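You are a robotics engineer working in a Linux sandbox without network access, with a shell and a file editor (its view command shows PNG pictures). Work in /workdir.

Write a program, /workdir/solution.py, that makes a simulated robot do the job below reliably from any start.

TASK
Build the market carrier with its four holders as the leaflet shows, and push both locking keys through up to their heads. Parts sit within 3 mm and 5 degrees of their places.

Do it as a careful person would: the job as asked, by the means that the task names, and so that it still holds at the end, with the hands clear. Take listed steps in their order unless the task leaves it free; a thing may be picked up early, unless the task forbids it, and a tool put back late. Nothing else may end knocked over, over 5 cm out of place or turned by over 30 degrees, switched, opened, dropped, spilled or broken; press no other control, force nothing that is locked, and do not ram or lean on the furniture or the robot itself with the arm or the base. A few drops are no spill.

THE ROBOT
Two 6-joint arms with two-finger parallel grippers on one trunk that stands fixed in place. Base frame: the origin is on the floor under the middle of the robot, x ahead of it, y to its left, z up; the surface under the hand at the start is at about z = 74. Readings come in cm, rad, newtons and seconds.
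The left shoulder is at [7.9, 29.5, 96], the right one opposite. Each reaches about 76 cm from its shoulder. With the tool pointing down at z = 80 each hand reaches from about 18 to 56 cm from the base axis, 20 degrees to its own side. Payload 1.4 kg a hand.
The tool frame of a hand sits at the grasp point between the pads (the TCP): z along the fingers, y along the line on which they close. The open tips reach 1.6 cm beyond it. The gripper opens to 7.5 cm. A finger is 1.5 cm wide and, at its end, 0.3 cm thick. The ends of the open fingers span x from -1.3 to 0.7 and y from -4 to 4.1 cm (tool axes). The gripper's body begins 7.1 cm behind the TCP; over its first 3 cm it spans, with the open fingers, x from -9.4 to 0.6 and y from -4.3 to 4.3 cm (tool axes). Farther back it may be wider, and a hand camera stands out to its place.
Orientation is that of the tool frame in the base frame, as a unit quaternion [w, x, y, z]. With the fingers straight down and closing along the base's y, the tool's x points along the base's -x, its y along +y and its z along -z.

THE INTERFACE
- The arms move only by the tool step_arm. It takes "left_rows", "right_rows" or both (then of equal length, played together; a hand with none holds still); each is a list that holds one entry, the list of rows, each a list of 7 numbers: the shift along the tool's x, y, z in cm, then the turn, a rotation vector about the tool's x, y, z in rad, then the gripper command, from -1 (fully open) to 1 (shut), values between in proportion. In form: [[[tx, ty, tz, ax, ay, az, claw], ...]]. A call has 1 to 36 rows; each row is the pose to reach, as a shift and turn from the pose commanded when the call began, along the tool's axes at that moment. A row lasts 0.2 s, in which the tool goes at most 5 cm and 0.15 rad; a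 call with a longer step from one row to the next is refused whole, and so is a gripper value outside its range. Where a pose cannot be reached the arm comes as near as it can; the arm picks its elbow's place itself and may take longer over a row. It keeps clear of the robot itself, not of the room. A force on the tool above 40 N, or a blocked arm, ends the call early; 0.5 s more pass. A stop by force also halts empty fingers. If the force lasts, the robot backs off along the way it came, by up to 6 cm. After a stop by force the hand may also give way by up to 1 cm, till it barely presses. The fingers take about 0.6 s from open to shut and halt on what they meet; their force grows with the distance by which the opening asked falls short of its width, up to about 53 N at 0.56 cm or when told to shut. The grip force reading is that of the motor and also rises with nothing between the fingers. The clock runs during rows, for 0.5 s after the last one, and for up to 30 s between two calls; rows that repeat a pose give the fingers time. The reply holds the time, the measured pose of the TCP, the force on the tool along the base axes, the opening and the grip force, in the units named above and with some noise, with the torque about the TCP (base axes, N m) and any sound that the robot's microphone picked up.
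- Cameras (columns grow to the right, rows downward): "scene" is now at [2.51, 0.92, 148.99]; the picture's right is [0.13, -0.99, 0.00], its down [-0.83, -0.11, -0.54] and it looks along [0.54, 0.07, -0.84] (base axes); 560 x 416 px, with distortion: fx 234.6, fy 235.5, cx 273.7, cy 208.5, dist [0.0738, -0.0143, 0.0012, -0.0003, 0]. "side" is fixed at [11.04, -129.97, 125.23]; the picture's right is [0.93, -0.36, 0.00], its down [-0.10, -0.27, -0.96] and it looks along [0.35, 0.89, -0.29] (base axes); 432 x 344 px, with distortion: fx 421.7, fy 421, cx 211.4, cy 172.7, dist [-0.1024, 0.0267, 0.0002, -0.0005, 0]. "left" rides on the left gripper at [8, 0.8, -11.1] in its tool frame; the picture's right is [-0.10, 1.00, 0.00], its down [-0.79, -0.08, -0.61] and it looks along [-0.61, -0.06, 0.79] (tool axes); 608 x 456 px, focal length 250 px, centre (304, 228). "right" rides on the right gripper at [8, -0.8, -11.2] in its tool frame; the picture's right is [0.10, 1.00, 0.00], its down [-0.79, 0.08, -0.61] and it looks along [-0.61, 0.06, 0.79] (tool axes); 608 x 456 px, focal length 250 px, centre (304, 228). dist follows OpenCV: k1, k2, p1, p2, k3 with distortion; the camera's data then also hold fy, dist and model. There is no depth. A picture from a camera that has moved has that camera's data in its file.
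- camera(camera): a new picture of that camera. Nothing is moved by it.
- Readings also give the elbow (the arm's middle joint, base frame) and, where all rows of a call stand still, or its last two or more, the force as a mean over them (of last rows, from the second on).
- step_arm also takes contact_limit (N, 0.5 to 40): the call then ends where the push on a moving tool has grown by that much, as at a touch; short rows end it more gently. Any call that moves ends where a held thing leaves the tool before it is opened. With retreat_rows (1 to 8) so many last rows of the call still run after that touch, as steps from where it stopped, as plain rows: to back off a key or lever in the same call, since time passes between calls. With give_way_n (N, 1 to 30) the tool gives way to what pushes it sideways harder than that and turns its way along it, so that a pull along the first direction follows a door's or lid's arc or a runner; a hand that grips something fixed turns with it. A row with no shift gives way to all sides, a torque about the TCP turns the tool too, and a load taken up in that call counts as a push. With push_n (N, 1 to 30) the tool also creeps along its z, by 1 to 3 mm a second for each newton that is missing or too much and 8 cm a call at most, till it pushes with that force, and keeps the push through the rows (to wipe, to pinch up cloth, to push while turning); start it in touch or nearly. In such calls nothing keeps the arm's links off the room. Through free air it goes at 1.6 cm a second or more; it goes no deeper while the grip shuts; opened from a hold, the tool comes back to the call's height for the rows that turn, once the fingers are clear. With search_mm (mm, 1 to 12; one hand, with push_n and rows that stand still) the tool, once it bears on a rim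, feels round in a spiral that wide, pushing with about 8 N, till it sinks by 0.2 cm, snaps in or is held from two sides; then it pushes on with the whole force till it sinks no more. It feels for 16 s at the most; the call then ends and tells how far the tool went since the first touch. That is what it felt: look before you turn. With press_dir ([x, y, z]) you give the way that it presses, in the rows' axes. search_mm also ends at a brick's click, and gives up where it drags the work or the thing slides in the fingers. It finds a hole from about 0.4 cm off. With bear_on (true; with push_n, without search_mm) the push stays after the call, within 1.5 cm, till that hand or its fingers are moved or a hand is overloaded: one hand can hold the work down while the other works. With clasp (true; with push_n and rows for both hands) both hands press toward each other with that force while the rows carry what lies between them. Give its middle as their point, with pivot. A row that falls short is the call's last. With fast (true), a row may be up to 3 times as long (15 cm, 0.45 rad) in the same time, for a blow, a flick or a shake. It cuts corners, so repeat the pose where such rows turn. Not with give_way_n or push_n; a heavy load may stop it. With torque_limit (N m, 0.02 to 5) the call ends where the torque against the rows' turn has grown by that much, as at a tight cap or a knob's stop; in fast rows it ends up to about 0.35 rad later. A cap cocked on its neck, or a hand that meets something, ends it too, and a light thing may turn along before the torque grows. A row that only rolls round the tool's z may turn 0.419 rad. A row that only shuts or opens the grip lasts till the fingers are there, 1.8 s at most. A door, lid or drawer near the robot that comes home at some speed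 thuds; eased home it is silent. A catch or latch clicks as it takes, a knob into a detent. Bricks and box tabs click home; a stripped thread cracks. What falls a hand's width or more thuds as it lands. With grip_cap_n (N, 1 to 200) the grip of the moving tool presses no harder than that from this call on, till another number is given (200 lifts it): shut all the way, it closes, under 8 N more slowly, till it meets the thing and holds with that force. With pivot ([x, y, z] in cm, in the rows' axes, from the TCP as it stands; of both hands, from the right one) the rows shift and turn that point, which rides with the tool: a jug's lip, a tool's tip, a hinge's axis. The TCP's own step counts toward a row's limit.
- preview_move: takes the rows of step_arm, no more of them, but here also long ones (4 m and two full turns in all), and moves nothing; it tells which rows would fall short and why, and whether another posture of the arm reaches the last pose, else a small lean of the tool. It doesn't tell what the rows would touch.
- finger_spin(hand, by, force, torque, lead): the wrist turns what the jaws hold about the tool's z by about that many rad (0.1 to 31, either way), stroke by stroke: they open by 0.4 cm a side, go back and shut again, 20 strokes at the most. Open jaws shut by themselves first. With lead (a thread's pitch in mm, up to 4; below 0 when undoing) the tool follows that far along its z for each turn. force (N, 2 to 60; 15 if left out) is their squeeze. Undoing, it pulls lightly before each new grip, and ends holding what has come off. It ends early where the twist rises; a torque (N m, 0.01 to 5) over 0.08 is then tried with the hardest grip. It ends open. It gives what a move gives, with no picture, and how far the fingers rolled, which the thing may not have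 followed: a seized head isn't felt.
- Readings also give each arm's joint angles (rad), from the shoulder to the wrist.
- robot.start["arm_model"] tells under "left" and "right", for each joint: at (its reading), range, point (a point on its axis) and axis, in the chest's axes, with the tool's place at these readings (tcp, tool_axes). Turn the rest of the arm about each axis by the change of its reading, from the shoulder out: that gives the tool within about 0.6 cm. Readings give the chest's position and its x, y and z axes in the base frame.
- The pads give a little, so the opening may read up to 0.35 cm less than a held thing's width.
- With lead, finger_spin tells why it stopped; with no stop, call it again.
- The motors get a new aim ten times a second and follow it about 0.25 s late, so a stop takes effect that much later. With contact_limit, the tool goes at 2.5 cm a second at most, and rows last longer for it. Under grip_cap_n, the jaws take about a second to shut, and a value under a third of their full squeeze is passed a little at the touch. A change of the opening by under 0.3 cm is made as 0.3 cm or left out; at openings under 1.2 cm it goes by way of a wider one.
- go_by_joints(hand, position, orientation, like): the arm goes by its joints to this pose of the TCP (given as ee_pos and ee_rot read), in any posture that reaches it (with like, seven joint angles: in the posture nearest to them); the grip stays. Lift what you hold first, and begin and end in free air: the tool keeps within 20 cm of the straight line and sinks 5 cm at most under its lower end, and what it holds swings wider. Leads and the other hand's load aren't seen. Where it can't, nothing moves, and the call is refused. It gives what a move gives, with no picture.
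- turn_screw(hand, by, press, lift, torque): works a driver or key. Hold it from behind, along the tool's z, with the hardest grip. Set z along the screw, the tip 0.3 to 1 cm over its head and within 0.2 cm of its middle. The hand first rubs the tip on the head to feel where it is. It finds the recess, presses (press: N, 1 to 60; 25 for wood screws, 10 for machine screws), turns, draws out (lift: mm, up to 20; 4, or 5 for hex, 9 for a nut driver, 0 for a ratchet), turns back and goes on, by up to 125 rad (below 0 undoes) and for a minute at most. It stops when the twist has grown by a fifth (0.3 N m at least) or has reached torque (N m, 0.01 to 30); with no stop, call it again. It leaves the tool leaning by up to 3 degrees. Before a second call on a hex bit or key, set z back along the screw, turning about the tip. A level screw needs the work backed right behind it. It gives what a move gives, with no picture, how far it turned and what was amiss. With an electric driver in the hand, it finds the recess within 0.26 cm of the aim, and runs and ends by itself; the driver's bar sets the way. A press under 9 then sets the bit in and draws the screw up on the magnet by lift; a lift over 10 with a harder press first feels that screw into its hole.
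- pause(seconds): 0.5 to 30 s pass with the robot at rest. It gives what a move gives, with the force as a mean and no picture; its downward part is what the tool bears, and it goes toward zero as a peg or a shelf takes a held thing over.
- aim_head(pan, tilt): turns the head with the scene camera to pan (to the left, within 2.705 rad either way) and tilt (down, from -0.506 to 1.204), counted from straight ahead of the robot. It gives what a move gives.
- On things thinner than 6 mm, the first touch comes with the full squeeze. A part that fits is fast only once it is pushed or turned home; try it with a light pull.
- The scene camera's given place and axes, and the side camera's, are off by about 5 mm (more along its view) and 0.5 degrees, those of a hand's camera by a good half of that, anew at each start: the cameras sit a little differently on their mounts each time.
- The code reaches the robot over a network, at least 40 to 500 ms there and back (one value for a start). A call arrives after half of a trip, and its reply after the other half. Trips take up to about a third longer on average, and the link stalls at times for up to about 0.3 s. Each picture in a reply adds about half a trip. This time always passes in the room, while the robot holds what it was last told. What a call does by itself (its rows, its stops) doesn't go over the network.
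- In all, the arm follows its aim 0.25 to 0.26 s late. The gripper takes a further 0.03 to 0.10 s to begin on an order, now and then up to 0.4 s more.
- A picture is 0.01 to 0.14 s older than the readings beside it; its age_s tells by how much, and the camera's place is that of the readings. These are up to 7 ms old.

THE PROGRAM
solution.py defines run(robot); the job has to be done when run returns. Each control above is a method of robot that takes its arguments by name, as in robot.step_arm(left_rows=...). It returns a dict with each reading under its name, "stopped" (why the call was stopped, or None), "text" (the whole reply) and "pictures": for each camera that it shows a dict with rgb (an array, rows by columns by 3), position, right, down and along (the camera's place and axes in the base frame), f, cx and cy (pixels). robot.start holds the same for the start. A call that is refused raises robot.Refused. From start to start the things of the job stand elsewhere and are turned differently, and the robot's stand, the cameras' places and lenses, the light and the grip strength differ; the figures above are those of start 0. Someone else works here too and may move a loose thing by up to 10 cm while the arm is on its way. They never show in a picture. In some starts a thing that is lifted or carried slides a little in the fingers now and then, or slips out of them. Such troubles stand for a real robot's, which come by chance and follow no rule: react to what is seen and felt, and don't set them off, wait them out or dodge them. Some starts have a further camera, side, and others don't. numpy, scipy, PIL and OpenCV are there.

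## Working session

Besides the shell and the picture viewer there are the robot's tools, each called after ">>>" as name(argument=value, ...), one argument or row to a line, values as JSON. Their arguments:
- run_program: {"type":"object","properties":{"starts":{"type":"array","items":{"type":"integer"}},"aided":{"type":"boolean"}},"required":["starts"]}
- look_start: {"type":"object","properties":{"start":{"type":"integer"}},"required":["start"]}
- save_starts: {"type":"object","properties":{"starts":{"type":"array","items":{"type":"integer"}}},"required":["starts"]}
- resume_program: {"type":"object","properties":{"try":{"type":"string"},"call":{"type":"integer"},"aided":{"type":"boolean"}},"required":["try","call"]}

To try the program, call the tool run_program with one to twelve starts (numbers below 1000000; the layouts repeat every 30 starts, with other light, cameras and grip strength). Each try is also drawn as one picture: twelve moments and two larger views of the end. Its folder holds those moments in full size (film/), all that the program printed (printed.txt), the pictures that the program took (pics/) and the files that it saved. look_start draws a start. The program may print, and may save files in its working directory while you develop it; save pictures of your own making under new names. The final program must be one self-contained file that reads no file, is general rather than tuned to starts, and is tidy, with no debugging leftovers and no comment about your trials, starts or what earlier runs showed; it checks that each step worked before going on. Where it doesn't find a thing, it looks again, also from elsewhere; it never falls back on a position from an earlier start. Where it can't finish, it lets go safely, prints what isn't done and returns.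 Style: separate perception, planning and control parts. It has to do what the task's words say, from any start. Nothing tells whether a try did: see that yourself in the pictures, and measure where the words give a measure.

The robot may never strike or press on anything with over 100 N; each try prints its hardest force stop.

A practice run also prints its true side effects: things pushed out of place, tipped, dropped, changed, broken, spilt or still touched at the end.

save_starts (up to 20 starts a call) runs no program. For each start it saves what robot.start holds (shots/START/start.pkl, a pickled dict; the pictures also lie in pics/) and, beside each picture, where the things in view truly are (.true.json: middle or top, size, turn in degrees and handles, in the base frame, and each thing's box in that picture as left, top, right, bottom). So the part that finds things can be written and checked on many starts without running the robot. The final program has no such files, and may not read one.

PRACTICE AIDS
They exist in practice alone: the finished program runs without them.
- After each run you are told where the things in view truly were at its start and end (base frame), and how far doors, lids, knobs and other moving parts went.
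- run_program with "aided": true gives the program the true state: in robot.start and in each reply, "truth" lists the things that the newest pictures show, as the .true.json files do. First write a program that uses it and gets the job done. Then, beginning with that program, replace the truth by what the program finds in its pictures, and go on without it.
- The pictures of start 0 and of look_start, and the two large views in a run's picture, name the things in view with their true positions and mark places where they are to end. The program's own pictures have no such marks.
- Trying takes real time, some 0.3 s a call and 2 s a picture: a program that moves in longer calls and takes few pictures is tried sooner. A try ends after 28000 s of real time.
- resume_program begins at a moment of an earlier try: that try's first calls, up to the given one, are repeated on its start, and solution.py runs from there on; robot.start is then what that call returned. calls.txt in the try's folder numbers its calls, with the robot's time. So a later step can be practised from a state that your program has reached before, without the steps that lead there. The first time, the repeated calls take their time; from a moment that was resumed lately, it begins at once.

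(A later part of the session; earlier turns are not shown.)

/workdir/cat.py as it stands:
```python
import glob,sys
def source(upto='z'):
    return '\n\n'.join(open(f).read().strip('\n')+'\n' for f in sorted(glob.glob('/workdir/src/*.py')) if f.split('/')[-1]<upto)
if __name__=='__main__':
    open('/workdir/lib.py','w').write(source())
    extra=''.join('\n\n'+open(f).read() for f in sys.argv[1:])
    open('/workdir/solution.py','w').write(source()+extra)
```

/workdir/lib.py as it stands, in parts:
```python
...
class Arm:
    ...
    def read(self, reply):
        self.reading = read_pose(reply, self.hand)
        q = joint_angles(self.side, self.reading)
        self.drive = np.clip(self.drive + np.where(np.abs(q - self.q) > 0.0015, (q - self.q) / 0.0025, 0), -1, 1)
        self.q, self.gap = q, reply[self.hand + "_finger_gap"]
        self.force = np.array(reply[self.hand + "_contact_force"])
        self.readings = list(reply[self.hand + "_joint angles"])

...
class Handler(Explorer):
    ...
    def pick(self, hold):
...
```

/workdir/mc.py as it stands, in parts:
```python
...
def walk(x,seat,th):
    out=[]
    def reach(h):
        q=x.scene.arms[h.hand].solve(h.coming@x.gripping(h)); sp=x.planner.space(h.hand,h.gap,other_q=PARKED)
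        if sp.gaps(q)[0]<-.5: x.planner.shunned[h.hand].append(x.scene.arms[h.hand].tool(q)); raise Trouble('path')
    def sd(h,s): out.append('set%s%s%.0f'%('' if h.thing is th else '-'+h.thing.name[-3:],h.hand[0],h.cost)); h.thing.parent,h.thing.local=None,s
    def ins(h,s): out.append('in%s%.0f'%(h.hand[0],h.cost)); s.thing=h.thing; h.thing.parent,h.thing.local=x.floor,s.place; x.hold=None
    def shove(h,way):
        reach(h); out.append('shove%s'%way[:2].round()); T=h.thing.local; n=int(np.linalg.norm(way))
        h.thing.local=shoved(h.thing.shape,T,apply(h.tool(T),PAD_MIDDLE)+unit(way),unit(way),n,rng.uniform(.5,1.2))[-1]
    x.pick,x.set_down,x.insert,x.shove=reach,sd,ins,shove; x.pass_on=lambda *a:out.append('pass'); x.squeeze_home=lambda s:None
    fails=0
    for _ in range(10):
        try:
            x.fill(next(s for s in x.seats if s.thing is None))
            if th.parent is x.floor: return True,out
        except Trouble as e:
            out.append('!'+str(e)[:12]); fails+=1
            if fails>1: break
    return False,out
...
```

```bash
cd /workdir && python3 - <<'E'
s=open('mc.py').read()
s=s.replace("h.thing.parent,h.thing.local=None,s\n","h.thing.parent,h.thing.local=None,s; x.hold=None\n")
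s=s.replace("    x.pick,x.set_down,x.insert,x.shove=reach,sd,ins,shove; x.pass_on=lambda *a:out.append('pass');","    def pick(h): reach(h); x.hold=h\n    def pas(h,T,second): out.append('pass'); x.hold=second\n    x.pick,x.set_down,x.insert,x.shove=pick,sd,ins,shove; x.pass_on=pas;")
open('mc.py','w').write(s)
E
python3 lint.py; python3 cat.py dev.py; (OMP_NUM_THREADS=1 timeout 560 python3 mc.py 1000 60 > mca.txt 2>&1 &) ; OMP_NUM_THREADS=1 timeout 560 python3 mc.py 2000 60 > mcb.txt 2>&1; cat mca.txt mcb.txt | cut -c1-170
```

```text
undefined set() set() unused set() long lines 2
ok   1000 block [40. 21.] z [ 1.  -0.2  0. ] fl [45.  3.] set-ockl3 inl2 set-derl1 setl1 inl2 14s
ok   1001 block [35. 26.] z [0. 0. 1.] fl [47.  2.] inl2 0s
ok   1002 bar [26.  2.] z [0. 0. 1.] fl [46.  1.] setr2 inr2 1s
ok   1003 holder [55. 19.] z [-0.9  0.5  0.1] fl [46. -1.] inl1 0s
ok   1004 holder [49. 25.] z [0.8 0.6 0.1] fl [46. -2.] inl4 0s
ok   1005 key [39. 15.] z [ 0.  0. -1.] fl [47. -3.] setl3 inr4 3s
ok   1006 block [33. 22.] z [ 0. -0. -1.] fl [47.  2.] setl4 inl2 5s
ok   1007 block [70. 35.] z [0. 0. 1.] fl [47.  4.] inl2 set-derl1 inl3 2s
ok   1008 upright [ 78. -29.] z [-1.  -0.2  0. ] fl [47. -0.] inr1 shove[-1. -4.] inr11 10s
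ok   1009 holder [47. 22.] z [ 0.5 -0.9  0.1] fl [46. -2.] inl5 0s
ok   1010 key [41. 17.] z [ 0. -0. -1.] fl [46. -0.] set-keyl1 inl1 setl4 inr4 5s
ok   1011 bar [ 48. -45.] z [0. 0. 1.] fl [46. -0.] inr2 0s
ok   1012 key [ 34. -18.] z [0.7 0.7 0. ] fl [46. -2.] setr5 inr4 6s
ok   1013 holder [57. 37.] z [-0.3  0.9  0.1] fl [46.  4.] inl1 inl1 setl4 inl1 2s
ok   1014 holder [62. 22.] z [-0.7 -0.7  0.1] fl [46.  1.] inl1 inl1 setl4 inl1 1s
ok   1015 block [47. 30.] z [-0.5 -0.9  0. ] fl [46.  1.] set-ockl3 inl2 set-derl1 setl4 setr1 inr2 18s
ok   1016 holder [52. 20.] z [-0.1  1.   0.1] fl [47. -2.] inl1 0s
ok   1017 key [45. 13.] z [-0.5  0.9  0. ] fl [47. -7.] setl3 inr1 4s
ok   1018 block [56. 34.] z [-1. -0.  0.] fl [47.  4.] setl4 setr1 inr2 9s
ok   1019 upright [ 44. -18.] z [-1.  0.  0.] fl [46. -2.] inr4 0s
ok   1020 holder [58. 17.] z [-0.8  0.6  0.1] fl [47. -2.] inl1 0s
ok   1021 holder [54. 44.] z [-0.6  0.8  0.1] fl [46.  4.] inl1 inl1 inl1 inl4 0s
ok   1022 bar [ 53. -45.] z [0. 0. 1.] fl [46. -0.] inr3 0s
ok   1023 block [48. 22.] z [-0. -0. -1.] fl [46.  4.] set-derl1 setl2 setr1 inl2 9s
ok   1024 block [62. 38.] z [ 0. -0. -1.] fl [46.  1.] set-ockl5 inr2 inl3 set-ockl3 inl2 set-derl1 setl4 setr3 setr1 inr2 16s
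ok   1025 bar [ 52. -52.] z [0. 0. 1.] fl [46. -2.] inr2 0s
ok   1026 upright [ 52. -44.] z [ 1.  -0.1  0. ] fl [46.  1.] setr4 inr3 2s
ok   1027 block [41. 42.] z [ 0.7 -0.7  0. ] fl [46.  1.] inl3 set-derl1 set-ockl3 inl2 setl4 inl3 7s
ok   1028 block [59. 27.] z [0.2 1.  0. ] fl [46. -1.] set-derl1 setl1 setr1 inl2 10s
ok   1029 key [39. 10.] z [-0.4 -0.9  0. ] fl [47. -7.] setl5 setl4 setl4 inr2 21s
ok   1030 upright [ 24. -33.] z [-0.1 -1.   0. ] fl [45.  3.] inr3 0s
ok   1031 block [41. 52.] z [0. 0. 1.] fl [47.  4.] set-derl1 inl2 2s
ok   1032 key [43. 23.] z [-0. -0. -1.] fl [47. -3.] pass inr10 7s
ok   1033 holder [30. 24.] z [0.1 1.  0.1] fl [46.  1.] inl1 0s
ok   1034 bar [32.  3.] z [ 0.  0. -1.] fl [46.  1.] pass inl7 11s
FAIL 1035 block [49. 39.] z [-0.9  0.4  0. ] fl [45.  3.] inl2 set-derl1 set-derl1 set-derl1 set-ockl3 inl2 setl3 setr1 setr1 setr1 32s
ok   1036 holder [72. 37.] z [-0.6  0.8  0.1] fl [46. -1.] inl1 inl1 0s
ok   1037 block [24. -5.] z [0. 0. 1.] fl [46.  1.] inr1 0s
ok   1038 block [37. 25.] z [0.3 0.9 0. ] fl [46.  5.] inr2 inl2 inl2 setl2 inl3 6s
ok   1039 holder [63. 43.] z [ 0.2 -1.   0.1] fl [47.  4.] inl1 inl1 inl1 shove[-13.   2.] inl1 40s
ok   1040 upright [ 47. -47.] z [-0.9 -0.5  0. ] fl [46. -1.] inr3 0s
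ok   1041 block [61. 29.] z [ 0. -0. -1.] fl [47.  4.] inl2 set-derl1 set-ockl4 inl2 set-derl1 !no way to ta setl4 setr3 setr1 inr2 17s
ok   1042 block [30. 35.] z [-0.8  0.6  0. ] fl [45.  2.] inl2 set-ockl1 inr2 setl2 inl1 3s
ok   1043 key [32. -7.] z [-1.   0.2  0. ] fl [46. -0.] inl3 setl5 inl4 5s
ok   1044 block [37. 43.] z [-0.1  1.   0. ] fl [46. -1.] inl2 inl2 setl2 inl2 3s
ok   1045 holder [62. 16.] z [ 0.6 -0.8  0.1] fl [47. -2.] setl3 inl1 2s
ok   1046 key [36. 22.] z [0. 0. 1.] fl [46.  4.] inl2 0s
ok   1047 block [54. 23.] z [-0.8 -0.6  0. ] fl [46.  4.] setl1 inl1 0s
ok   1048 holder [68. 39.] z [0.8 0.6 0.1] fl [46. -2.] inl1 setl3 setl3 inl1 4s
ok   1049 key [29. -4.] z [-1.   0.3  0. ] fl [47.  2.] setr5 inr4 5s
ok   1050 holder [76. 49.] z [0.3 1.  0.1] fl [46.  4.] setl4 inl2 1s
ok   1051 bar [27.  3.] z [0. 0. 1.] fl [45.  2.] inl3 0s
ok   1052 holder [57. 18.] z [0.9 0.3 0.1] fl [47. -2.] inl1 setl3 inl1 2s
ok   1053 holder [35. 36.] z [0.7 0.7 0.1] fl [46. -1.] inl1 inl1 inl1 inl4 0s
ok   1054 holder [40. 23.] z [ 0.  -1.   0.1] fl [46. -1.] inl1 inl1 inl1 setl3 inl1 2s
ok   1055 block [40. 27.] z [0.9 0.4 0. ] fl [46.  5.] inl2 inl2 set-derl0 setl1 inl2 3s
ok   1056 bar [ 42. -49.] z [0. 0. 1.] fl [46. -0.] inr2 0s
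ok   1057 holder [37. 28.] z [0.8 0.6 0.1] fl [47. -2.] inl1 inl1 inl4 setl1 inl0 1s
ok   1058 key [49. 15.] z [0. 0. 1.] fl [47. -7.] inr2 0s
ok   1059 block [44. 32.] z [-1.  -0.2  0. ] fl [47. -2.] setl1 inl2 1s
ok   2000 key [33. -3.] z [-0.4 -0.9  0. ] fl [46. -0.] setr5 inr4 8s
ok   2001 bar [ 39. -49.] z [ 0.  0. -1.] fl [47. -3.] pass inl6 7s
ok   2002 holder [45. 32.] z [1.  0.2 0.1] fl [47. -2.] inl1 inl4 setl3 inl1 1s
ok   2003 key [ 24. -16.] z [ 1.  -0.2  0. ] fl [45.  2.] setr5 inr4 6s
ok   2004 divider [36. 17.] z [ 0.7 -0.7  0. ] fl [46. -2.] inr4 inr1 pass inr6 12s
ok   2005 key [ 36. -40.] z [0.7 0.7 0. ] fl [46. -1.] setr5 inr4 3s
ok   2006 upright [ 37. -44.] z [-1.  -0.2  0. ] fl [47.  2.] inr4 0s
ok   2007 block [56. 17.] z [-0.  0. -1.] fl [47. -2.] set-derl1 setl4 setl4 setr2 inl2 21s
ok   2008 key [33.  6.] z [-0.8  0.6  0. ] fl [46. -0.] inr4 0s
FAIL 2009 upright [ 72. -41.] z [-0.3 -1.   0. ] fl [47. -3.] !no way to ta !no way to ta 16s
ok   2010 block [40. 24.] z [1.  0.1 0. ] fl [46.  4.] inl2 setl1 inl3 3s
FAIL 2011 upright [ 79. -20.] z [-0.9 -0.5  0. ] fl [46.  4.] inr1 !no way to ta !no way to ta 6s
ok   2012 holder [60. 15.] z [ 0.4 -0.9  0.1] fl [47. -2.] setl3 inl1 2s
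ok   2013 holder [60. 37.] z [-0.7  0.8  0.1] fl [46.  5.] inl1 0s
ok   2014 upright [ 53. -42.] z [ 0.9 -0.4  0. ] fl [47.  4.] pass inl6 7s
ok   2015 key [29. -8.] z [0. 0. 1.] fl [45.  2.] inl1 0s
ok   2016 block [28. 22.] z [-0.9 -0.3  0. ] fl [45.  3.] setl1 inl2 4s
ok   2017 key [41. 13.] z [ 0.1 -1.   0. ] fl [47. -3.] setl7 inl4 3s
ok   2018 block [46. 31.] z [0.6 0.8 0. ] fl [47. -0.] inl2 inl2 set-derl1 setl1 inl3 4s
ok   2019 bar [25.  3.] z [0. 0. 1.] fl [46.  1.] setr2 inr2 1s
ok   2020 holder [58. 44.] z [0.2 1.  0.1] fl [46.  5.] inl1 inl1 inl1 setl4 inl2 2s
ok   2021 block [30. 29.] z [0. 0. 1.] fl [45.  2.] inl2 inl2 0s
FAIL 2022 upright [64. -1.] z [ 0. -1.  0.] fl [46.  4.] inr1 !no way to ta shove[-4. -0.] !no way to ta 32s
ok   2023 holder [54. 37.] z [-0.6  0.8  0.1] fl [46.  5.] setl1 inl1 1s
ok   2024 key [30.  5.] z [-0.  0. -1.] fl [45.  3.] inl2 shove[-1.  4.] setl3 pass inr10 35s
ok   2025 block [34. 20.] z [-0.9 -0.5  0. ] fl [46.  5.] inr2 inl1 inl1 setl1 inl1 1s
ok   2026 holder [50. 17.] z [0.9 0.3 0.1] fl [47. -2.] setl3 inl1 1s
ok   2027 block [40. 17.] z [-0.5  0.9  0. ] fl [46. -0.] inr2 inl2 inl2 setl4 inl2 6s
ok   2028 block [48. 33.] z [-0.9 -0.5  0. ] fl [46.  1.] set-ockl3 inl2 set-derl1 setl4 setr1 inr2 15s
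ok   2029 block [50. 40.] z [ 0.5 -0.9  0. ] fl [46.  4.] inl3 0s
ok   2030 holder [41. 32.] z [-0.8 -0.6  0.1] fl [46.  4.] inl1 inl1 inr1 0s
ok   2031 upright [ 55. -44.] z [-1.  -0.2  0. ] fl [46.  1.] inr3 0s
ok   2032 block [40. 32.] z [-0. -0. -1.] fl [47.  2.] setl3 setl1 inl1 6s
ok   2033 block [43. 36.] z [ 0.5 -0.8  0. ] fl [46.  4.] inl2 set-ockl1 inl1 setl1 inl2 2s
ok   2034 block [40. 34.] z [-0.9 -0.4  0. ] fl [46.  1.] inr2 inl3 set-derl1 inl2 setl6 setr1 inr2 12s
ok   2035 upright [36. 25.] z [ 1.  -0.3  0. ] fl [46. -1.] inl4 0s
ok   2036 holder [64. 19.] z [-0.6  0.8  0.1] fl [47. -7.] inl3 0s
ok   2037 block [29.  1.] z [0.4 0.9 0. ] fl [47.  2.] inl2 setl1 inl1 1s
ok   2038 block [44. 12.] z [0. 0. 1.] fl [47. -7.] inl2 0s
ok   2039 block [38. 48.] z [-0.4 -0.9  0. ] fl [47.  4.] set-derl1 inl2 set-derl1 inl2 setl2 setr2 inr2 14s
ok   2040 bar [26.  7.] z [ 0. -0. -1.] fl [45.  3.] pass inl6 15s
ok   2041 block [30. 22.] z [-0.5 -0.9  0. ] fl [47.  2.] inl2 inl2 0s
ok   2042 divider [ 62. -11.] z [ 0.9 -0.4  0. ] fl [46. -2.] inr4 inr1 set-ghtl1 pass inl16 14s
ok   2043 key [ 30. -28.] z [ 0.  0. -1.] fl [47.  4.] setr3 inr4 3s
ok   2044 block [33. 23.] z [ 0.9 -0.5  0. ] fl [46.  5.] setl1 inl1 6s
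ok   2045 holder [51. 46.] z [-0.6 -0.8  0.1] fl [47.  4.] inl2 0s
ok   2046 block [42. 34.] z [-0.9  0.4  0. ] fl [47.  2.] inl2 inl2 setl1 inl1 1s
ok   2047 block [48. 17.] z [0. 0. 1.] fl [47. -0.] inr2 inl2 inl2 setl6 inl1 1s
ok   2048 holder [65. 44.] z [1.  0.3 0.1] fl [47.  4.] setl3 inl1 1s
ok   2049 holder [60. 32.] z [-0.7  0.7  0.1] fl [46. -0.] inl1 0s
FAIL 2050 upright [ 67. -28.] z [-0.1  1.   0. ] fl [47. -0.] !no way to ta !no way to ta 21s
ok   2051 upright [ 54. -48.] z [-0.9 -0.4  0. ] fl [45.  2.] inr1 setr4 inr3 2s
ok   2052 block [44. 16.] z [-1. -0.  0.] fl [46. -2.] setl4 inl2 3s
ok   2053 key [34.  6.] z [0. 0. 1.] fl [47. -0.] inl1 0s
ok   2054 key [32.  0.] z [ 0. -0. -1.] fl [46. -0.] setl10 pass inr11 12s
ok   2055 holder [77. 38.] z [-0.8 -0.6  0.1] fl [47. -7.] inl1 0s
ok   2056 block [51. 18.] z [0.4 0.9 0. ] fl [47.  2.] set-derl0 setl1 setr1 inl1 11s
ok   2057 holder [62. 43.] z [-1.  -0.   0.1] fl [46. -0.] inl1 inl1 setl1 inl0 1s
ok   2058 block [39. 33.] z [ 1.  -0.1  0. ] fl [46.  1.] inl3 set-derl1 inl2 setl7 setr1 inr2 11s
ok   2059 holder [63. 19.] z [-0.7 -0.7  0.1] fl [47. -3.] inl1 inl1 setl5 inr1 1s
```

```bash
cd /workdir && cat src/e2_planner.py
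```

```text
# ======================================================================================
# Planning: where to look from, how to hold a part, and where to put it by
# ======================================================================================

PARKED = np.array([0, -0.6, 1.9, 0.7, np.pi / 2, 0])
TAKING_PLAY, LEAVING_PLAY, LIFT = 1.5, 0.9, 3.5
TWISTS = (0.0, -0.2, 0.2, -0.4, 0.4)
WORKPLACES = (45.0, 47.0), (48.0, 49.0), (49.5, 50.5)


@dataclasses.dataclass
class Hold:
    """How a hand takes a thing: the grasp on the thing's twin, the fingers' gap, and the shift that the hand comes from."""

    thing: Thing
    hand: str
    twin: np.ndarray
    grasp: np.ndarray
    width: float
    gap: float
    cost: float
    coming: np.ndarray

    def tool(self, T):
        """The tool's pose for the thing at T."""
        return T @ self.twin @ self.grasp


def opening(width, play):
    return float(np.clip(width + play, 1.3, FULL_GAP))


def stretch(q):
    """A cost that grows as the elbow straightens, where the hand is ever harder to place."""
    return 0.08 / (q[..., 2] - 0.24) ** 3


def twisted(tools, angle):
    """Tool poses turned about the plumb line through their pads."""
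    pads = turn(2, np.zeros(tools.shape[:-2]), apply(tools, PAD_MIDDLE))
    return pads @ turn(2, angle) @ inverse(pads) @ tools


def shoved(shape, T, point, step, count, readiness):
    """Poses through which a part that lies at T goes when this point of it is taken so many steps; it turns with that readiness."""
    poses = [T]
    for k in range(count):
        lever = (point + k * step - apply(poses[-1], shape.middle)) * (1, 1, 0)
        spin = readiness * np.cross(lever, step)[2] / (lever @ lever + shape.radius ** 2 / 4)
        poses.append(turn(2, spin, point + (k + 1) * step) @ shift(*-point - k * step) @ poses[-1])
    return np.array(poses)


def surroundings(middle):
    """The table with this middle, and the walls and the shelf that stand just beyond its edges."""
    (near, right), (far, left) = middle - TABLE_HALF, middle + TABLE_HALF
    return [span(near, far, right, left, 60, TABLE_TOP), span(-40, far + 20, left + 1, left + 20, 0, 200),
            span(far + 1, far + 20, right, left, 0, 200), span(middle[0] - 9, far, right - 30, right - 3, 0, 200)]


def moved_boxes(T, boxes):
    return [(T @ box, half) for box, half in boxes]


def timed(space, path, short=0.0):
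    """Postures along the path till so short of its end, one to a row: slow at the ends, at corners and where it is tight."""
    q = np.vstack([path[0]] + [between(a, b, 0.5)[1:] for a, b in zip(path, path[1:])])
    q = q[:max(2, np.flatnonzero(travel(q, q[-1]) >= short).max(initial=0) + 1)]
    along = np.r_[0, np.cumsum(travel(q[:-1], q[1:]))]
    speed = np.interp(along, along[::4], np.clip(0.7 + 1.2 * space.gaps(q[::4]), 1.0, 5.0))
    for corner in path:
        speed[travel(q, corner).argmin()] = 1.5
    speed[[0, -1]] = 1.0
    speed = np.sqrt((speed ** 2 + 2.0 * np.abs(along[:, None] - along)).min(1))
    time = np.r_[0, np.cumsum(np.diff(along) / speed[1:])]
    rows = np.linspace(0, time[-1], int(time[-1]) + 2)[1:]
    return np.transpose([np.interp(rows, time, column) for column in q.T])


class Planner:
    def __init__(self, scene, lenses):
        self.scene, self.lenses, self.rng = scene, lenses, np.random.default_rng(2)
        self.room = [span(14, 110, -70, 70, 60, TABLE_TOP), span(0, 110, 48, 70, 0, 200), span(35, 110, -70, -49, 0, 200)]
        self.unexplored = [span(14, 110, -70, 70, 60, 100.5)]
        self.supposed, self.ignored = [], []
        self.shunned = {hand: [] for hand in SIDE}

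    @contextlib.contextmanager
    def supposing(self, boxes=(), without=()):
        """Plan as if these boxes were there, and these things were not."""
        before = self.supposed, self.ignored
        self.supposed, self.ignored = [*before[0], *boxes], [*before[1], *without]
        try:
            yield
        finally:
            self.supposed, self.ignored = before

    def boxes(self, without=()):
        """The room, and the things that aren't in a hand or left out."""
        things = [t for t in self.scene.known() if t not in (*without, *self.ignored) and t.parent not in SIDE]
        return self.room + self.unexplored + self.supposed + [
            box for thing in things for box in moved_boxes(self.scene.pose(thing), thing.shape.boxes)]

    def space(self, hand, gap, without=(), other_q=None):
        """The room for one arm and its load, with the other arm as it stands or at other_q."""
        other = OTHER[hand]
        links = self.scene.arms[other].links(self.scene.postures[other][0] if other_q is None else other_q)
        robot = TRUNK + [box for link, boxes in zip(links, LIMB_BOXES) for box in moved_boxes(link, boxes)]
        load, beside = self.scene.held(hand), self.scene.held(other)
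        if beside is not None and beside not in without:
            robot += moved_boxes(links[3] @ beside.local, beside.shape.boxes)
        spheres = load and np.c_[apply(load.local, load.shape.spheres[:, :3]), load.shape.spheres[:, 3]]
        return Space(self.scene.arms[hand], self.boxes(without), robot, gap, spheres)

    def viewpoints(self, hand, target, side, distance, scatter, strictness=4.0, around=0.0):
        """Clear postures whose camera sees the target and so far around it from about that side, the best first."""
        count, model = 1500, self.scene.arms[hand]
        sides = unit(unit(side) + scatter * self.rng.normal(size=(count, 3)))
        distances = distance * self.rng.uniform(0.85, 1.3, count)
        rays = unit(self.rng.uniform((-0.45, -0.55, 1), (0.45, -0.25 + around / 60, 1), (count, 3)))
        aiming = unit(rays - sides) * np.pi
        cameras = (from_vector(np.c_[target + sides * distances[:, None], aiming])
                   @ from_vector(np.c_[0 * rays, rays * self.rng.uniform(-np.pi, np.pi, (count, 1))]))
        q = model.solve(cameras @ inverse(model.seat()))
        margins = limit_margin(q)
        costs = strictness * (1 - sides @ unit(side)) + distances / distance - np.minimum(margins, 0.4)
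        patch = np.array(list(itertools.product((-1, -0.4, 0.4, 1), (-1, -0.4, 0.4, 1), (0, 0.8))))
        x, y, deep = np.moveaxis(apply(inverse(cameras), target + around * patch), -1, 0)
        costs -= 3 * ((np.abs(x) < 1.15 * deep) & (np.abs(y) < 0.87 * deep) & (y < 1.1 * np.abs(x) - 0.12 * deep)).mean(1)
        chosen = np.flatnonzero(margins > 0.12)
        chosen = chosen[np.argsort(costs[chosen])[:300]]
        if not len(chosen):
            return q[:0]
        gaps = self.space(hand, self.scene.postures[hand][2]).gaps(q[chosen], 2.5)
        costs = costs[chosen] - 0.3 * gaps + travel(q[chosen], self.scene.postures[hand][0]) / 300
        return q[chosen[np.argsort(costs)[gaps[np.argsort(costs)] > 1.5]]]

    def rate(self, hand, thing, poses, play, wanted=None, twist=0.0):
        """The cost of each grasp for taking the thing through these poses, with the fingers opened by play at the first."""
        options = grasps(thing.shape)
        costs = np.full(len(options.costs), np.inf)
        if wanted is not None and not wanted.any():
            return costs
        tools = twisted(np.array(poses)[:, None] @ options.poses, twist)
        tools[:, [] if wanted is None else ~wanted] = np.nan
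        q = self.scene.arms[hand].solve(tools)
        margins = limit_margin(q).min(0)
        usable = margins > 0.08
        for width in np.unique(options.widths[usable]):
            chosen = np.flatnonzero(usable & (options.widths == width))
            gaps = self.space(hand, opening(width, play), [thing], PARKED).gaps(q[0, chosen], 1.5, False)
            shut = self.space(hand, width, [thing], PARKED)
            for row in q[1:]:
                gaps[gaps > 0.12] = np.minimum(gaps[gaps > 0.12], shut.gaps(row[chosen[gaps > 0.12]], 1.5, False))
            chosen, gaps = chosen[gaps > 0.12], gaps[gaps > 0.12]
            costs[chosen] = 0.15 / gaps + 0.12 / margins[chosen] + stretch(q[:, chosen]).max(0)
        for T in self.shunned[hand]:
            costs += 2 * (np.abs((tools - T) / (0.3, 0.3, 0.3, 3.5)).max((2, 3)) < 1).any(0)
        return costs

    def retreat(self, hand, thing, T, grasp, gap, twist=0.0, other_q=PARKED):
        """A straight shift that takes the open hand clear of the thing at T, or None."""
        tool, model = T @ grasp, self.scene.arms[hand]
        space, spheres = self.space(hand, gap, [thing], other_q), hand_spheres(gap)
        own = Obstacles(moved_boxes(T, thing.shape.boxes))
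        back, up = -tool[:3, 2], unit(UP - tool[:3, 1] * tool[2, 1])
        tool = twisted(tool, twist)
        for direction in (back, unit(back + up), up):
            shifts = turn(2, np.zeros(20), np.outer(np.arange(1, 21) * 0.5, direction))
            around = space.gaps(model.solve(shifts @ tool), 1.5, False)
            free = np.flatnonzero(np.minimum(own.gaps(shifts @ tool, spheres), around + 0.3) > 1.0)
            if len(free) and around[:free[0]].min(initial=1) > 0.1:
                passing = apply(inverse(T) @ shifts[:free[0] + 1] @ tool, spheres[:, :3])
                if all((thing.shape.distance(points) - spheres[:, 3]).min() > 0.05 for points in passing):
                    return shifts[free[0]]
        return None

    def taking(self, hand, thing, T, wanted=None, twists=TWISTS[:1]):
        """Costs of the grasps (columns) for lifting the thing from T, for each twist and twin (rows).

        With a twist the fingers come askew, and turn the thing into line as they shut.
        """
        return np.array([10 * abs(twist) + self.rate(hand, thing, [T @ twin, shift(z=LIFT) @ T @ twin],
                                                     TAKING_PLAY + 6 * abs(twist), wanted, twist)
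                         for twist in twists for twin in thing.shape.twins])

    def any_taking(self, thing):
        """Costs {hand: table} for lifting the thing from where it is, askew if there is no other way; or None."""
        for twists in (TWISTS[:1], TWISTS):
            costs = {hand: self.taking(hand, thing, self.scene.pose(thing), None, twists) + grasps(thing.shape).costs for hand in SIDE}
            if self.hold(thing, costs, []):
                return costs
        return None

    def giving(self, hand, thing, seat, T):
        """Costs of the grasps for fitting the thing into the seat at T."""
        options = grasps(thing.shape)
        costs = options.costs + self.rate(hand, thing, [T @ seat.last, T @ seat.mouth, T @ seat.approach], LEAVING_PLAY)
        starts = T @ np.array([way[0].pose for way in seat.ways()])[:, None] @ options.poses[costs < np.inf]
        barred = (limit_margin(self.scene.arms[hand].solve(starts)) < 0.08).mean(0)
        costs[costs < np.inf] += np.where(barred < 1, barred, np.inf)
        return costs

    def hold(self, thing, costs, goals):
        """The cheapest of the grasps {hand: costs} that the hand can come to and go from, or None."""
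        options, T = grasps(thing.shape), self.scene.pose(thing)
        ranked = sorted((cost, hand, *index) for hand, table in costs.items()
                        for index, cost in np.ndenumerate(table) if cost < np.inf)
        for cost, hand, row, i in ranked[:25]:
            twist, twin = list(itertools.product(TWISTS, thing.shape.twins))[row]
            grasp, width = options.poses[i], options.widths[i]
            gap = opening(width, TAKING_PLAY + 6 * abs(twist))
            coming = self.retreat(hand, thing, T @ twin, grasp, gap, twist)
            if coming is not None and all(
                    self.retreat(hand, thing, goal, grasp, opening(width, LEAVING_PLAY)) is not None for goal in goals):
                twin = inverse(T) @ twisted(T @ twin @ grasp, twist) @ inverse(grasp)
                return Hold(thing, hand, twin, grasp, width, gap, cost, coming)
        return None

    def direct(self, thing, T, give):
        """A hold that takes the thing from where it is to T by one of the given grasps, or None."""
        here = self.scene.pose(thing)
        return self.hold(thing, {hand: costs + self.taking(hand, thing, here, costs < np.inf)
                                 for hand, costs in give.items()}, [T])

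    def can_take(self, thing):
        return self.any_taking(thing) is not None

    def spots(self, thing, rests):
        """Poses at which the thing could rest on the table, well clear of all else; many lie square to the robot."""
        count, shape = 8000, thing.shape
        places = np.c_[self.rng.uniform((23, -50), (58, 50), (count, 2)), np.full(count, TABLE_TOP)]
        headings = self.rng.integers(4, size=count) * np.pi / 2 + self.rng.normal(size=count) * self.rng.choice((0.05, 1), count)
        poses = turn(2, headings, places) @ self.rng.choice([rest @ twin for rest in rests for twin in shape.twins], count)
        table, half = self.room[0]
        corners = (apply(poses, cuboid(*np.c_[shape.low, shape.high])) - table[:3, 3])[..., :2]
        poses[:, :2, 3] += np.maximum(1 - half[:2] - corners.min(1), 0) + np.minimum(half[:2] - 1 - corners.max(1), 0)
        gaps = Obstacles(self.boxes([thing])[1:]).gaps(poses, shape.spheres, 3.0)
        return poses[np.argsort(-gaps, kind="stable")[:(gaps > 1.3).sum()]]

    def leaving(self, hand, thing, spot, wanted):
        """Costs of the wanted grasps for putting the thing down at the spot."""
        return self.rate(hand, thing, [spot, shift(z=LIFT) @ spot], LEAVING_PLAY, wanted)

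    def by_way_of_table(self, thing, give, reserved=(), harmless=lambda: True):
        """A hold, and a spot from which one of the given grasps can take the thing on; or None.

        The spot lies outside the reserved boxes, and harmless() is true with the thing there.
        """
        take, found = self.any_taking(thing), []
        if take is None:
            return None
        with self.supposing(reserved):
            spots = self.spots(thing, thing.shape.stable)
        for spot in spots[:800]:
            costs = {hand: table + self.leaving(hand, thing, spot, table.min(0) < np.inf) for hand, table in take.items()}
            if min(table.min() for table in costs.values()) == np.inf:
                continue
            with self.supposing(reserved):
                onward = min((table + self.taking(hand, thing, spot, table < np.inf)).min() for hand, table in give.items())
            onward += 2 * (thing.shape.stable[0][2, 2] - spot[2, 2])
            hold = self.hold(thing, costs, [spot]) if onward < np.inf else None
            with self.supposing(moved_boxes(spot, thing.shape.boxes), [thing]):
                if hold and harmless():
                    found.append((hold.cost + 1.5 * onward, onward < 5, hold, spot))
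            if sum(ready for _, ready, *_ in found) >= 8 or len(found) >= 60:
                break
        return min(found, key=lambda item: item[0])[2:] if found else None

    def meetings(self, thing, first, take, give):
        """Yields (cost, first, pose, i, j): at the pose the first hand can hold the thing by grasp i, and the other by j."""
        options = grasps(thing.shape)
        pairs = take[:, None] + give
        for j in np.flatnonzero(give < np.inf):
            gaps = Obstacles(LIMB_BOXES[3]).gaps(inverse(options.poses) @ options.poses[j], hand_spheres(FULL_GAP), 6.0)
            pairs[:, j] += np.where(gaps > 1.5, 6 / np.maximum(gaps, 1), np.inf)
        for _ in range(500 if pairs.min() < np.inf else 0):
            T = pose(Rotation.from_quat(self.rng.normal(size=4)).as_matrix(), self.rng.uniform((33, -12, 90), (50, 12, 112)))
            T = T @ shift(*-thing.shape.middle)
            costs = pairs + self.rate(first, thing, [T], TAKING_PLAY, pairs.min(1) < np.inf)[:, None]
            costs += self.rate(OTHER[first], thing, [T], TAKING_PLAY, costs.min(0) < np.inf)
            if costs.min() < np.inf:
                yield costs.min(), first, T, *np.unravel_index(costs.argmin(), costs.shape)

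    def by_way_of_air(self, thing, goal, give):
        """A hold, and a pose at which the other hand takes the thing over with a hold that suits the goal; or None."""
        take, options = self.any_taking(thing), grasps(thing.shape)
        meetings = [m for hand in take or () for m in self.meetings(thing, hand, take[hand].min(0), give[OTHER[hand]])]
        for cost, first, T, i, j in sorted(meetings, key=lambda meeting: meeting[0])[:60]:
            chosen = {first: i, OTHER[first]: j}
            q = {hand: self.scene.arms[hand].solve(T @ options.poses[k]) for hand, k in chosen.items()}
            gaps = {hand: opening(options.widths[k], 2 * TAKING_PLAY) for hand, k in chosen.items()}
            if (Obstacles(self.boxes([thing]) + TRUNK).gaps(T[None], thing.shape.spheres)[0] < 3
                    or min(self.space(hand, gaps[hand], [thing], q[OTHER[hand]]).gaps(q[hand])[0] for hand in SIDE) < 1):
                continue
            leaving, coming = (self.retreat(hand, thing, T, options.poses[k], gaps[hand], 0.0, q[OTHER[hand]]) for hand, k in chosen.items())
            hold = self.hold(thing, {first: np.where(np.arange(len(options.costs)) == i, take[first], np.inf)}, [])
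            last = self.retreat(OTHER[first], thing, goal, options.poses[j], opening(options.widths[j], LEAVING_PLAY))
            if all(found is not None for found in (leaving, coming, hold, last)):
                return hold, T, Hold(thing, OTHER[first], EYE, options.poses[j], options.widths[j], gaps[OTHER[first]], cost, coming)
        return None

    def beside(self, space, thing, step):
        """Poses of the shut hand in this space that would touch a lying thing within such a step."""
        count, shape, T, rng = 1000, thing.shape, self.scene.pose(thing), self.rng
        points = apply(T, rng.choice(shape.inner, count))
        headings = np.arctan2(points[:, 1] - 30 * space.model.side, points[:, 0] - 6) + rng.uniform(-0.6, 0.6, count)
        tools = (turn(2, headings, points) @ turn(1, np.pi - rng.uniform(0, 1.1, count))
                 @ turn(2, rng.uniform(-1.7, 1.7, count)) @ shift(*-PAD_MIDDLE))
        tools[:, 2, 3] += np.clip(points[:, 2] - 0.6, TABLE_TOP + 0.55, TABLE_TOP + 3) - apply(tools, FINGER[:, :3])[..., 2].min(1)
        tools = tools[limit_margin(space.model.solve(tools)) > 0.1]
        touching = np.ones(len(tools), bool)
        while touching.any():
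            tools[touching, :3, 3] -= 0.3 * step
            touching[touching] = finger_gaps(shape, inverse(T) @ tools[touching], 0)[0] < 0.35
        return tools[space.gaps(space.model.solve(tools), 1.5) > 0.2]

    def shoves(self, thing):
        """Yields (hold, way, ends): a hold beside a lying thing, a way to shove it along, and poses at which it may end."""
        shape, T = thing.shape, self.scene.pose(thing)
        others = Obstacles(self.boxes([thing])[1:])
        steps = [apply(turn(2, back + askew), unit(axis * (1, 1, 0)))
                 for axis in T[:3, :3].T if abs(axis[2]) < 0.72 for back in (0, np.pi) for askew in (-0.35, 0, 0.35)]
        for hand, step in itertools.product(SIDE, steps):
            space = self.space(hand, 0, [thing], PARKED)
            for tool in self.beside(space, thing, step)[:8]:
                coming = self.retreat(hand, thing, T, inverse(T) @ tool, 0)
                for count in (4, 7, 10, 13) if coming is not None else ():
                    q = space.model.solve(np.array([shift(*k * step) for k in range(count + 2)]) @ tool)
                    poses = np.array([shoved(shape, T, apply(tool, PAD_MIDDLE) + step, step, count, k) for k in (1, 0.6)])
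                    room = min(space.gaps(q, 1.5).min(), space.gaps(space.model.solve(coming @ shift(*count * step) @ tool))[0])
                    gaps = others.gaps(poses[0], shape.spheres)
                    if room < 0.2 or gaps.min() < min(gaps[0], 0.8) - 0.6 or not self.over_table(apply(poses[:, -1], shape.middle)):
                        break
                    cost = 0.3 / room + 0.12 / limit_margin(q).min() + stretch(q).max()
                    yield Hold(thing, hand, EYE, inverse(T) @ tool, 0, 0, cost, coming), (count + 0.5) * step, poses[:, -1]

    def over_table(self, points):
        table, half = self.room[0]
        return (np.abs(points - table[:3, 3]) < half - 4)[..., :2].all()

    def resting_place(self, hold):
        """A spot at which the hand can put down what it holds, if possible so that it can be taken again."""
        thing, hand, found = hold.thing, hold.hand, []
        wanted = (grasps(thing.shape).poses == hold.grasp).all((1, 2))
        for rests in (thing.shape.stable, thing.shape.rests):
            for spot in self.spots(thing, rests)[:600]:
                cost = self.leaving(hand, thing, spot, wanted).min()
                if cost < np.inf and self.retreat(hand, thing, spot, hold.grasp, opening(hold.width, LEAVING_PLAY)) is not None:
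                    found.append((cost + 2 * (spot[2, 2] < 0.9), spot))
                if len(found) >= 12:
                    break
            if found:
                return min(found, key=lambda item: item[0])[1]
        raise Trouble(f"there is no place to put the {thing.name} down")

    def landing(self, thing):
        """About where a thing that has left a hand comes down."""
        fall = np.array([shift(z=-depth) for depth in np.arange(0, 60, 0.5)]) @ self.scene.pose(thing)
        return fall[(Obstacles(self.boxes([thing])).gaps(fall, thing.shape.spheres) < 0).argmax()]

    def track(self, floor, goal):
        """Boxes that the floor passes through when it slides to the goal."""
        return [box for T in blend(self.scene.pose(floor), goal, np.linspace(0, 1, 5)) for box in moved_boxes(T, FLOOR.boxes)]

    def touched_by(self, boxes, things, margin):
        obstacles = Obstacles(boxes)
        return [t for t in things if obstacles.gaps(self.scene.pose(t)[None], t.shape.spheres)[0] < margin]

    def workplaces(self, floor):
        """Poses of the floor at which the arms reach all of its seats: the best, and some that leave more room before it."""
        here, others = self.scene.pose(floor), [t for t in self.scene.known() if t.parent is None and t is not floor]

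        def cost(goal):
            in_way = self.touched_by(self.track(floor, goal), others, 1.5)
            return sum(100 if t.shape is RACK else 1 for t in in_way) + 0.3 * (goal[0, 3] + abs(goal[1, 3]) / 3)

        for nearest, farthest in WORKPLACES:
            if here[0, 3] > farthest + 1:
                yield min((shift(x - here[0, 3], y) @ here for x in np.linspace(nearest, farthest, 3)
                           for y in np.arange(-2, 3) * 0.15 * (here[0, 3] - x)), key=cost)

    def squeeze(self, key, T, gap):
        """A hold on a started key and its tenon, as on a key that is home at T, with the fingers open by this gap."""
        tools, ranked = over_shaft(-0.275, SQUEEZE_WIDTH), []
        spaces = {hand: self.space(hand, gap, [key], PARKED) for hand in SIDE}
        for hand in SIDE:
            space = spaces[hand]
            q = space.model.solve(T @ tools)
            gaps = space.gaps(q, 1.5)
            ranked += [(0.15 / gaps[i] + 0.12 / limit_margin(q[i]) + 0.5 * abs(tools[i, 1, 2]), hand, i)
                       for i in np.flatnonzero((gaps > 0.12) & (limit_margin(q) > 0.08))]
        for cost, hand, i in sorted(ranked):
            for direction in (UP, -(T @ tools[i])[:3, 2]):
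                way = np.array([shift(*direction * far) @ T @ tools[i] for far in (1, 2, 3)])
                if spaces[hand].gaps(spaces[hand].model.solve(way), 1.5).min() > 0.12:
                    return Hold(key, hand, inverse(self.scene.pose(key)) @ T, tools[i], SQUEEZE_WIDTH, gap, cost, shift(*direction * 3))
        raise Trouble(f"no way to squeeze the {key.name} home")

    def ranked_ways(self, hold, seat, T):
        """The ways into the seat at T that are in reach, the roomiest first."""
        space, rated = self.space(hold.hand, hold.width, [hold.thing], PARKED), []
        for way in seat.ways():
            q = space.model.solve(T @ np.array([stop.pose for stop in way]) @ inverse(hold.thing.local))
            room, margin = space.gaps(q, 1.0, False).min(), limit_margin(q).min()
            if margin > 0.04 and room > -0.5:
                rated.append((min(room, 5 * margin), way))
        if not rated:
            raise Trouble(f"the {hold.thing.name}'s seat is out of reach")
        return [way for _, way in sorted(rated, key=lambda item: -item[0])]

    def lookouts(self, hold, T, others):
        """Postures from which the free hand sees the held thing at T well and from another side, the best first.

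        They also leave room for holding it at the other poses.
        """
        scene, thing, hand = self.scene, hold.thing, OTHER[hold.hand]
        working = scene.arms[hold.hand].solve(T @ inverse(thing.local))
        target = apply(T, thing.shape.middle * (1, 1, 0.6))
        other_side = unit(apply(T @ inverse(thing.local), scene.arms[hold.hand].seat()[:3, 3]) - target)
        for distance in (19 + 0.5 * thing.shape.radius, 34):
            views = self.viewpoints(hand, target, (-0.5, 0.6 * SIDE[hand], 0.7), distance, 0.55, 0.0)
            for q in (working, *scene.arms[hold.hand].solve(np.array(others) @ inverse(thing.local))):
                views = views[self.space(hand, 0, [], q).gaps(views) > 3.0]
            if len(views):
                break
        merits = []
        for q in views[:25]:
            picture = self.lenses[hand]
            picture.postures = {hand: (q, 0.0, 0.0), hold.hand: (working, 0.0, hold.width)}
            screens = scene.screens(picture)
            seen = [len(scene.sight(picture, t, screens)) for t in (thing, scene.things[0])]
            side = unit(scene.camera(picture)[:3, 3] - target)
            merits.append(seen[0] * min(seen[1] + 20, 120) * np.linalg.norm(np.cross(side, other_side)))
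        return views[np.argsort(merits)[::-1]]
```

>>> run_program(
  starts=[1,2,20,29],
  aided=true,
)

```text
start 1: the program ran to its end; ended at 952 s after 429 calls; force stops 0; side effects: none; picture: runs/029_start1/film.png
truly, at the start (base frame, cm): carrier floor middle [51.7, 4.8, 74.9], turned -90.0 degrees; long divider middle [43.1, -15.4, 77.4], turned 0.0 degrees; long divider middle [43.1, -19.6, 77.4], turned 0.0 degrees; long divider middle [43.1, -23.8, 77.4], turned 0.0 degrees; cross divider middle [43.1, -28.0, 77.0], turned 0.0 degrees; carrier upright middle [61.2, -38.5, 85.3], turned -14.0 degrees; locking key middle [28.4, 15.2, 74.9], turned 33.0 degrees; carrier upright middle [53.8, -41.2, 85.3], turned 158.0 degrees; locking key middle [28.7, -1.5, 74.9], turned 10.0 degrees; handle bar middle [35.0, 7.1, 74.8], turned -88.0 degrees; stall card middle [28.3, -21.7, 77.9], turned -90.0 degrees; market holder middle [47.9, 41.3, 81.9], turned -2.0 degrees; seat block middle [38.4, 44.3, 75.6], turned 19.0 degrees; market holder middle [44.5, 26.4, 81.9], turned -18.0 degrees; seat block middle [36.4, 52.9, 75.6], turned 40.0 degrees; market holder middle [57.5, 27.6, 81.9], turned -1.0 degrees
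truly, at the end (base frame, cm): carrier floor middle [46.4, 3.3, 74.9], turned -90.0 degrees; long divider middle [45.7, -11.3, 75.6], turned 0.0 degrees; long divider middle [43.1, -19.6, 77.4], turned 0.0 degrees; long divider middle [43.1, -23.8, 77.4], turned 0.0 degrees; cross divider middle [43.1, -28.0, 77.0], turned 0.0 degrees; carrier upright middle [61.2, -38.5, 85.3], turned -14.0 degrees; locking key middle [28.4, 15.2, 74.9], turned 33.0 degrees; carrier upright middle [53.8, -41.2, 85.3], turned 158.0 degrees; locking key middle [28.7, -1.5, 74.9], turned 10.0 degrees; handle bar middle [28.1, 45.0, 74.8], turned 91.0 degrees; stall card middle [28.3, -21.7, 77.9], turned -90.0 degrees; seat block middle [41.4, 8.9, 76.4], turned -90.0 degrees; market holder middle [47.9, 41.3, 81.9], turned -2.0 degrees; seat block middle [51.4, 8.9, 76.4], turned -90.0 degrees; market holder middle [44.5, 26.4, 81.9], turned -18.0 degrees; seat block middle [41.4, -2.3, 76.4], turned -90.0 degrees
Mishap: the handle bar was not where it had been
Mishap: the seat block has left the fingers
Mishap: the left arm was stopped
Mishap: no way to take the long divider
Mishap: no way to take the long divider
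Mishap: no way to take the long divider
Mishap: no way to take the long divider
Mishap: no way to take the long divider
Mishap: no way to take the long divider
Mishap: no way to take the long divider
Mishap: no way to take the long divider
Not finished: no way to take the long divider. Still to be fitted: long divider, long divider, long divider, cross divider, holder, holder, holder, holder, upright, upright, handle bar, locking key, locking key, stall card.
calls 429 t 850.5

start 2: the program ran to its end; ended at 1830 s after 913 calls; force stops 0; side effects: none; picture: runs/029_start2/film.png
truly, at the start (base frame, cm): carrier floor middle [41.5, 7.9, 74.9], turned -93.0 degrees; long divider middle [37.8, -13.1, 77.4], turned 0.0 degrees; long divider middle [37.8, -17.3, 77.4], turned 0.0 degrees; long divider middle [37.8, -21.5, 77.4], turned 0.0 degrees; cross divider middle [37.8, -25.7, 77.0], turned 0.0 degrees; carrier upright middle [54.5, -29.1, 85.3], turned 101.0 degrees; locking key middle [19.0, 14.1, 74.9], turned -51.0 degrees; carrier upright middle [50.9, -40.3, 85.3], turned -132.0 degrees; locking key middle [19.3, 22.3, 74.9], turned 97.0 degrees; handle bar middle [25.6, 6.5, 74.8], turned -90.0 degrees; stall card middle [23.0, -19.4, 77.9], turned -90.0 degrees; seat block middle [69.3, 42.9, 75.6], turned -99.0 degrees; market holder middle [37.4, 44.7, 81.9], turned 11.0 degrees; seat block middle [26.5, 27.8, 75.6], turned -94.0 degrees; market holder middle [36.7, 29.1, 81.9], turned 0.0 degrees; seat block middle [25.5, 47.7, 75.6], turned 55.0 degrees
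truly, at the end (base frame, cm): carrier floor middle [41.5, 7.8, 74.9], turned -93.0 degrees; long divider middle [50.9, 7.4, 77.4], turned 87.0 degrees; long divider middle [41.5, 7.9, 77.4], turned 87.0 degrees; long divider middle [32.1, 8.3, 77.4], turned 87.0 degrees; cross divider middle [41.5, 7.9, 77.8], turned -3.0 degrees; carrier upright middle [42.2, 19.6, 85.8], turned 87.0 degrees; locking key middle [19.0, 14.1, 74.9], turned -51.0 degrees; carrier upright middle [41.0, -3.9, 85.8], turned -93.0 degrees; locking key middle [19.3, 22.3, 74.9], turned 97.0 degrees; handle bar middle [41.5, 7.9, 94.4], turned 87.0 degrees; stall card middle [23.0, -19.5, 77.9], turned -90.0 degrees; seat block middle [36.3, 2.5, 76.4], turned 87.0 degrees; market holder middle [46.7, 13.2, 83.7], turned -3.0 degrees; seat block middle [46.8, 13.2, 76.4], turned -93.0 degrees; market holder middle [36.7, 13.7, 83.7], turned -3.0 degrees; seat block middle [46.2, 2.0, 76.4], turned 87.0 degrees
Mishap: a pose is out of the right arm's reach
Mishap: the left arm fell short
Mishap: the left arm fell short
Mishap: the left arm fell short
Mishap: the left arm fell short
Mishap: the left arm fell short
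Mishap: the left arm fell short
Mishap: the left arm fell short
Mishap: the left arm fell short
Mishap: the left arm fell short
Not finished: the left arm fell short. Still to be fitted: locking key, locking key, stall card.
calls 913 t 1829.5

start 20: the program ran to its end; ended at 1928 s after 977 calls; force stops 0; side effects: none; picture: runs/029_start20/film.png
truly, at the start (base frame, cm): carrier floor middle [55.7, 7.3, 74.9], turned -93.0 degrees; long divider middle [54.8, -14.3, 77.4], turned 0.0 degrees; long divider middle [54.8, -18.5, 77.4], turned 0.0 degrees; long divider middle [54.8, -22.7, 77.4], turned 0.0 degrees; cross divider middle [54.8, -26.9, 77.0], turned 0.0 degrees; carrier upright middle [69.2, -23.6, 85.3], turned -39.0 degrees; locking key middle [34.5, 12.0, 74.9], turned 119.0 degrees; carrier upright middle [72.4, -17.2, 85.3], turned 96.0 degrees; locking key middle [33.5, -14.1, 74.9], turned -117.0 degrees; handle bar middle [40.3, 7.8, 74.8], turned -88.0 degrees; stall card middle [40.0, -20.6, 77.9], turned -90.0 degrees; seat block middle [63.2, 38.8, 75.6], turned -174.0 degrees; market holder middle [49.4, 51.6, 81.9], turned -48.0 degrees; seat block middle [35.0, 50.3, 75.6], turned -103.0 degrees; market holder middle [52.8, 28.1, 81.9], turned -4.0 degrees; seat block middle [36.1, 39.0, 75.6], turned -70.0 degrees
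truly, at the end (base frame, cm): carrier floor middle [45.8, 4.7, 74.9], turned -93.0 degrees; long divider middle [36.4, 5.3, 77.4], turned 87.0 degrees; long divider middle [55.3, 4.2, 77.4], turned 87.0 degrees; long divider middle [45.9, 4.6, 77.4], turned 87.0 degrees; cross divider middle [45.8, 4.7, 77.8], turned -3.0 degrees; carrier upright middle [45.2, -7.1, 85.8], turned 87.0 degrees; locking key middle [46.5, 16.2, 96.2], turned 87.0 degrees; carrier upright middle [46.5, 16.5, 85.8], turned 87.0 degrees; locking key middle [45.2, -6.8, 96.1], turned -93.0 degrees; handle bar middle [45.9, 4.7, 94.4], turned -93.0 degrees; stall card middle [45.9, 4.7, 96.7], turned -93.0 degrees; seat block middle [41.1, 10.6, 76.4], turned 86.0 degrees; market holder middle [40.5, -0.4, 83.7], turned 177.0 degrees; seat block middle [50.5, -1.1, 76.4], turned -93.0 degrees; market holder middle [50.4, -1.0, 83.7], turned -3.0 degrees; seat block middle [51.1, 10.0, 76.4], turned -93.0 degrees
Mishap: the right arm was stopped
calls 977 t 1927.7

start 29: the program ran to its end; ended at 2746 s after 1147 calls; force stops 0; side effects: none; picture: runs/029_start29/film.png
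truly, at the start (base frame, cm): carrier floor middle [56.0, -3.5, 74.9], turned -90.0 degrees; long divider middle [52.6, -22.2, 77.4], turned 4.0 degrees; long divider middle [52.9, -26.4, 77.4], turned 4.0 degrees; long divider middle [53.2, -30.6, 77.4], turned 4.0 degrees; cross divider middle [53.5, -34.8, 77.0], turned 4.0 degrees; carrier upright middle [70.1, -45.1, 85.3], turned -107.0 degrees; locking key middle [43.2, 21.0, 74.9], turned -98.0 degrees; carrier upright middle [42.4, -48.0, 85.3], turned -47.0 degrees; locking key middle [34.1, -14.6, 74.9], turned 78.0 degrees; handle bar middle [40.6, -3.5, 74.8], turned -90.0 degrees; stall card middle [38.3, -29.5, 77.9], turned -86.0 degrees; seat block middle [33.9, 3.9, 75.6], turned 23.0 degrees; market holder middle [40.7, 41.5, 81.9], turned -112.0 degrees; seat block middle [68.9, 28.7, 75.6], turned 124.0 degrees; market holder middle [53.2, 19.0, 81.9], turned -2.0 degrees; seat block middle [51.4, 34.8, 75.6], turned -113.0 degrees
truly, at the end (base frame, cm): carrier floor middle [46.3, -1.6, 74.9], turned -94.0 degrees; long divider middle [55.6, -2.2, 77.4], turned 86.0 degrees; long divider middle [46.3, -1.6, 77.4], turned 86.0 degrees; long divider middle [36.9, -1.0, 77.4], turned 86.0 degrees; cross divider middle [46.2, -1.6, 77.8], turned -4.0 degrees; carrier upright middle [70.1, -45.1, 85.3], turned -107.0 degrees; locking key middle [43.2, 21.0, 74.9], turned -98.0 degrees; carrier upright middle [42.4, -48.0, 85.3], turned -47.0 degrees; locking key middle [39.6, 26.5, 74.9], turned 71.0 degrees; handle bar middle [32.6, -43.1, 74.8], turned 91.0 degrees; stall card middle [38.2, -29.5, 77.9], turned -86.0 degrees; seat block middle [40.9, -6.9, 76.4], turned -94.0 degrees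; market holder middle [51.6, 3.5, 83.7], turned 175.0 degrees; seat block middle [41.7, 4.3, 76.4], turned 86.0 degrees; market holder middle [50.8, -7.5, 83.7], turned -4.0 degrees; seat block middle [51.6, 3.6, 76.4], turned -94.0 degrees
Mishap: a thing was not where it had been
Mishap: the left arm was stopped
Mishap: no way to take the holder
Mishap: no way to take the holder
Mishap: no way to take the holder
Mishap: no way to take the holder
Mishap: no way to take the holder
Mishap: no way to take the holder
Mishap: no way to take the holder
Mishap: no way to take the holder
Not finished: no way to take the holder. Still to be fitted: holder, upright, upright, handle bar, locking key, locking key, stall card.
calls 1147 t 2741.1
```

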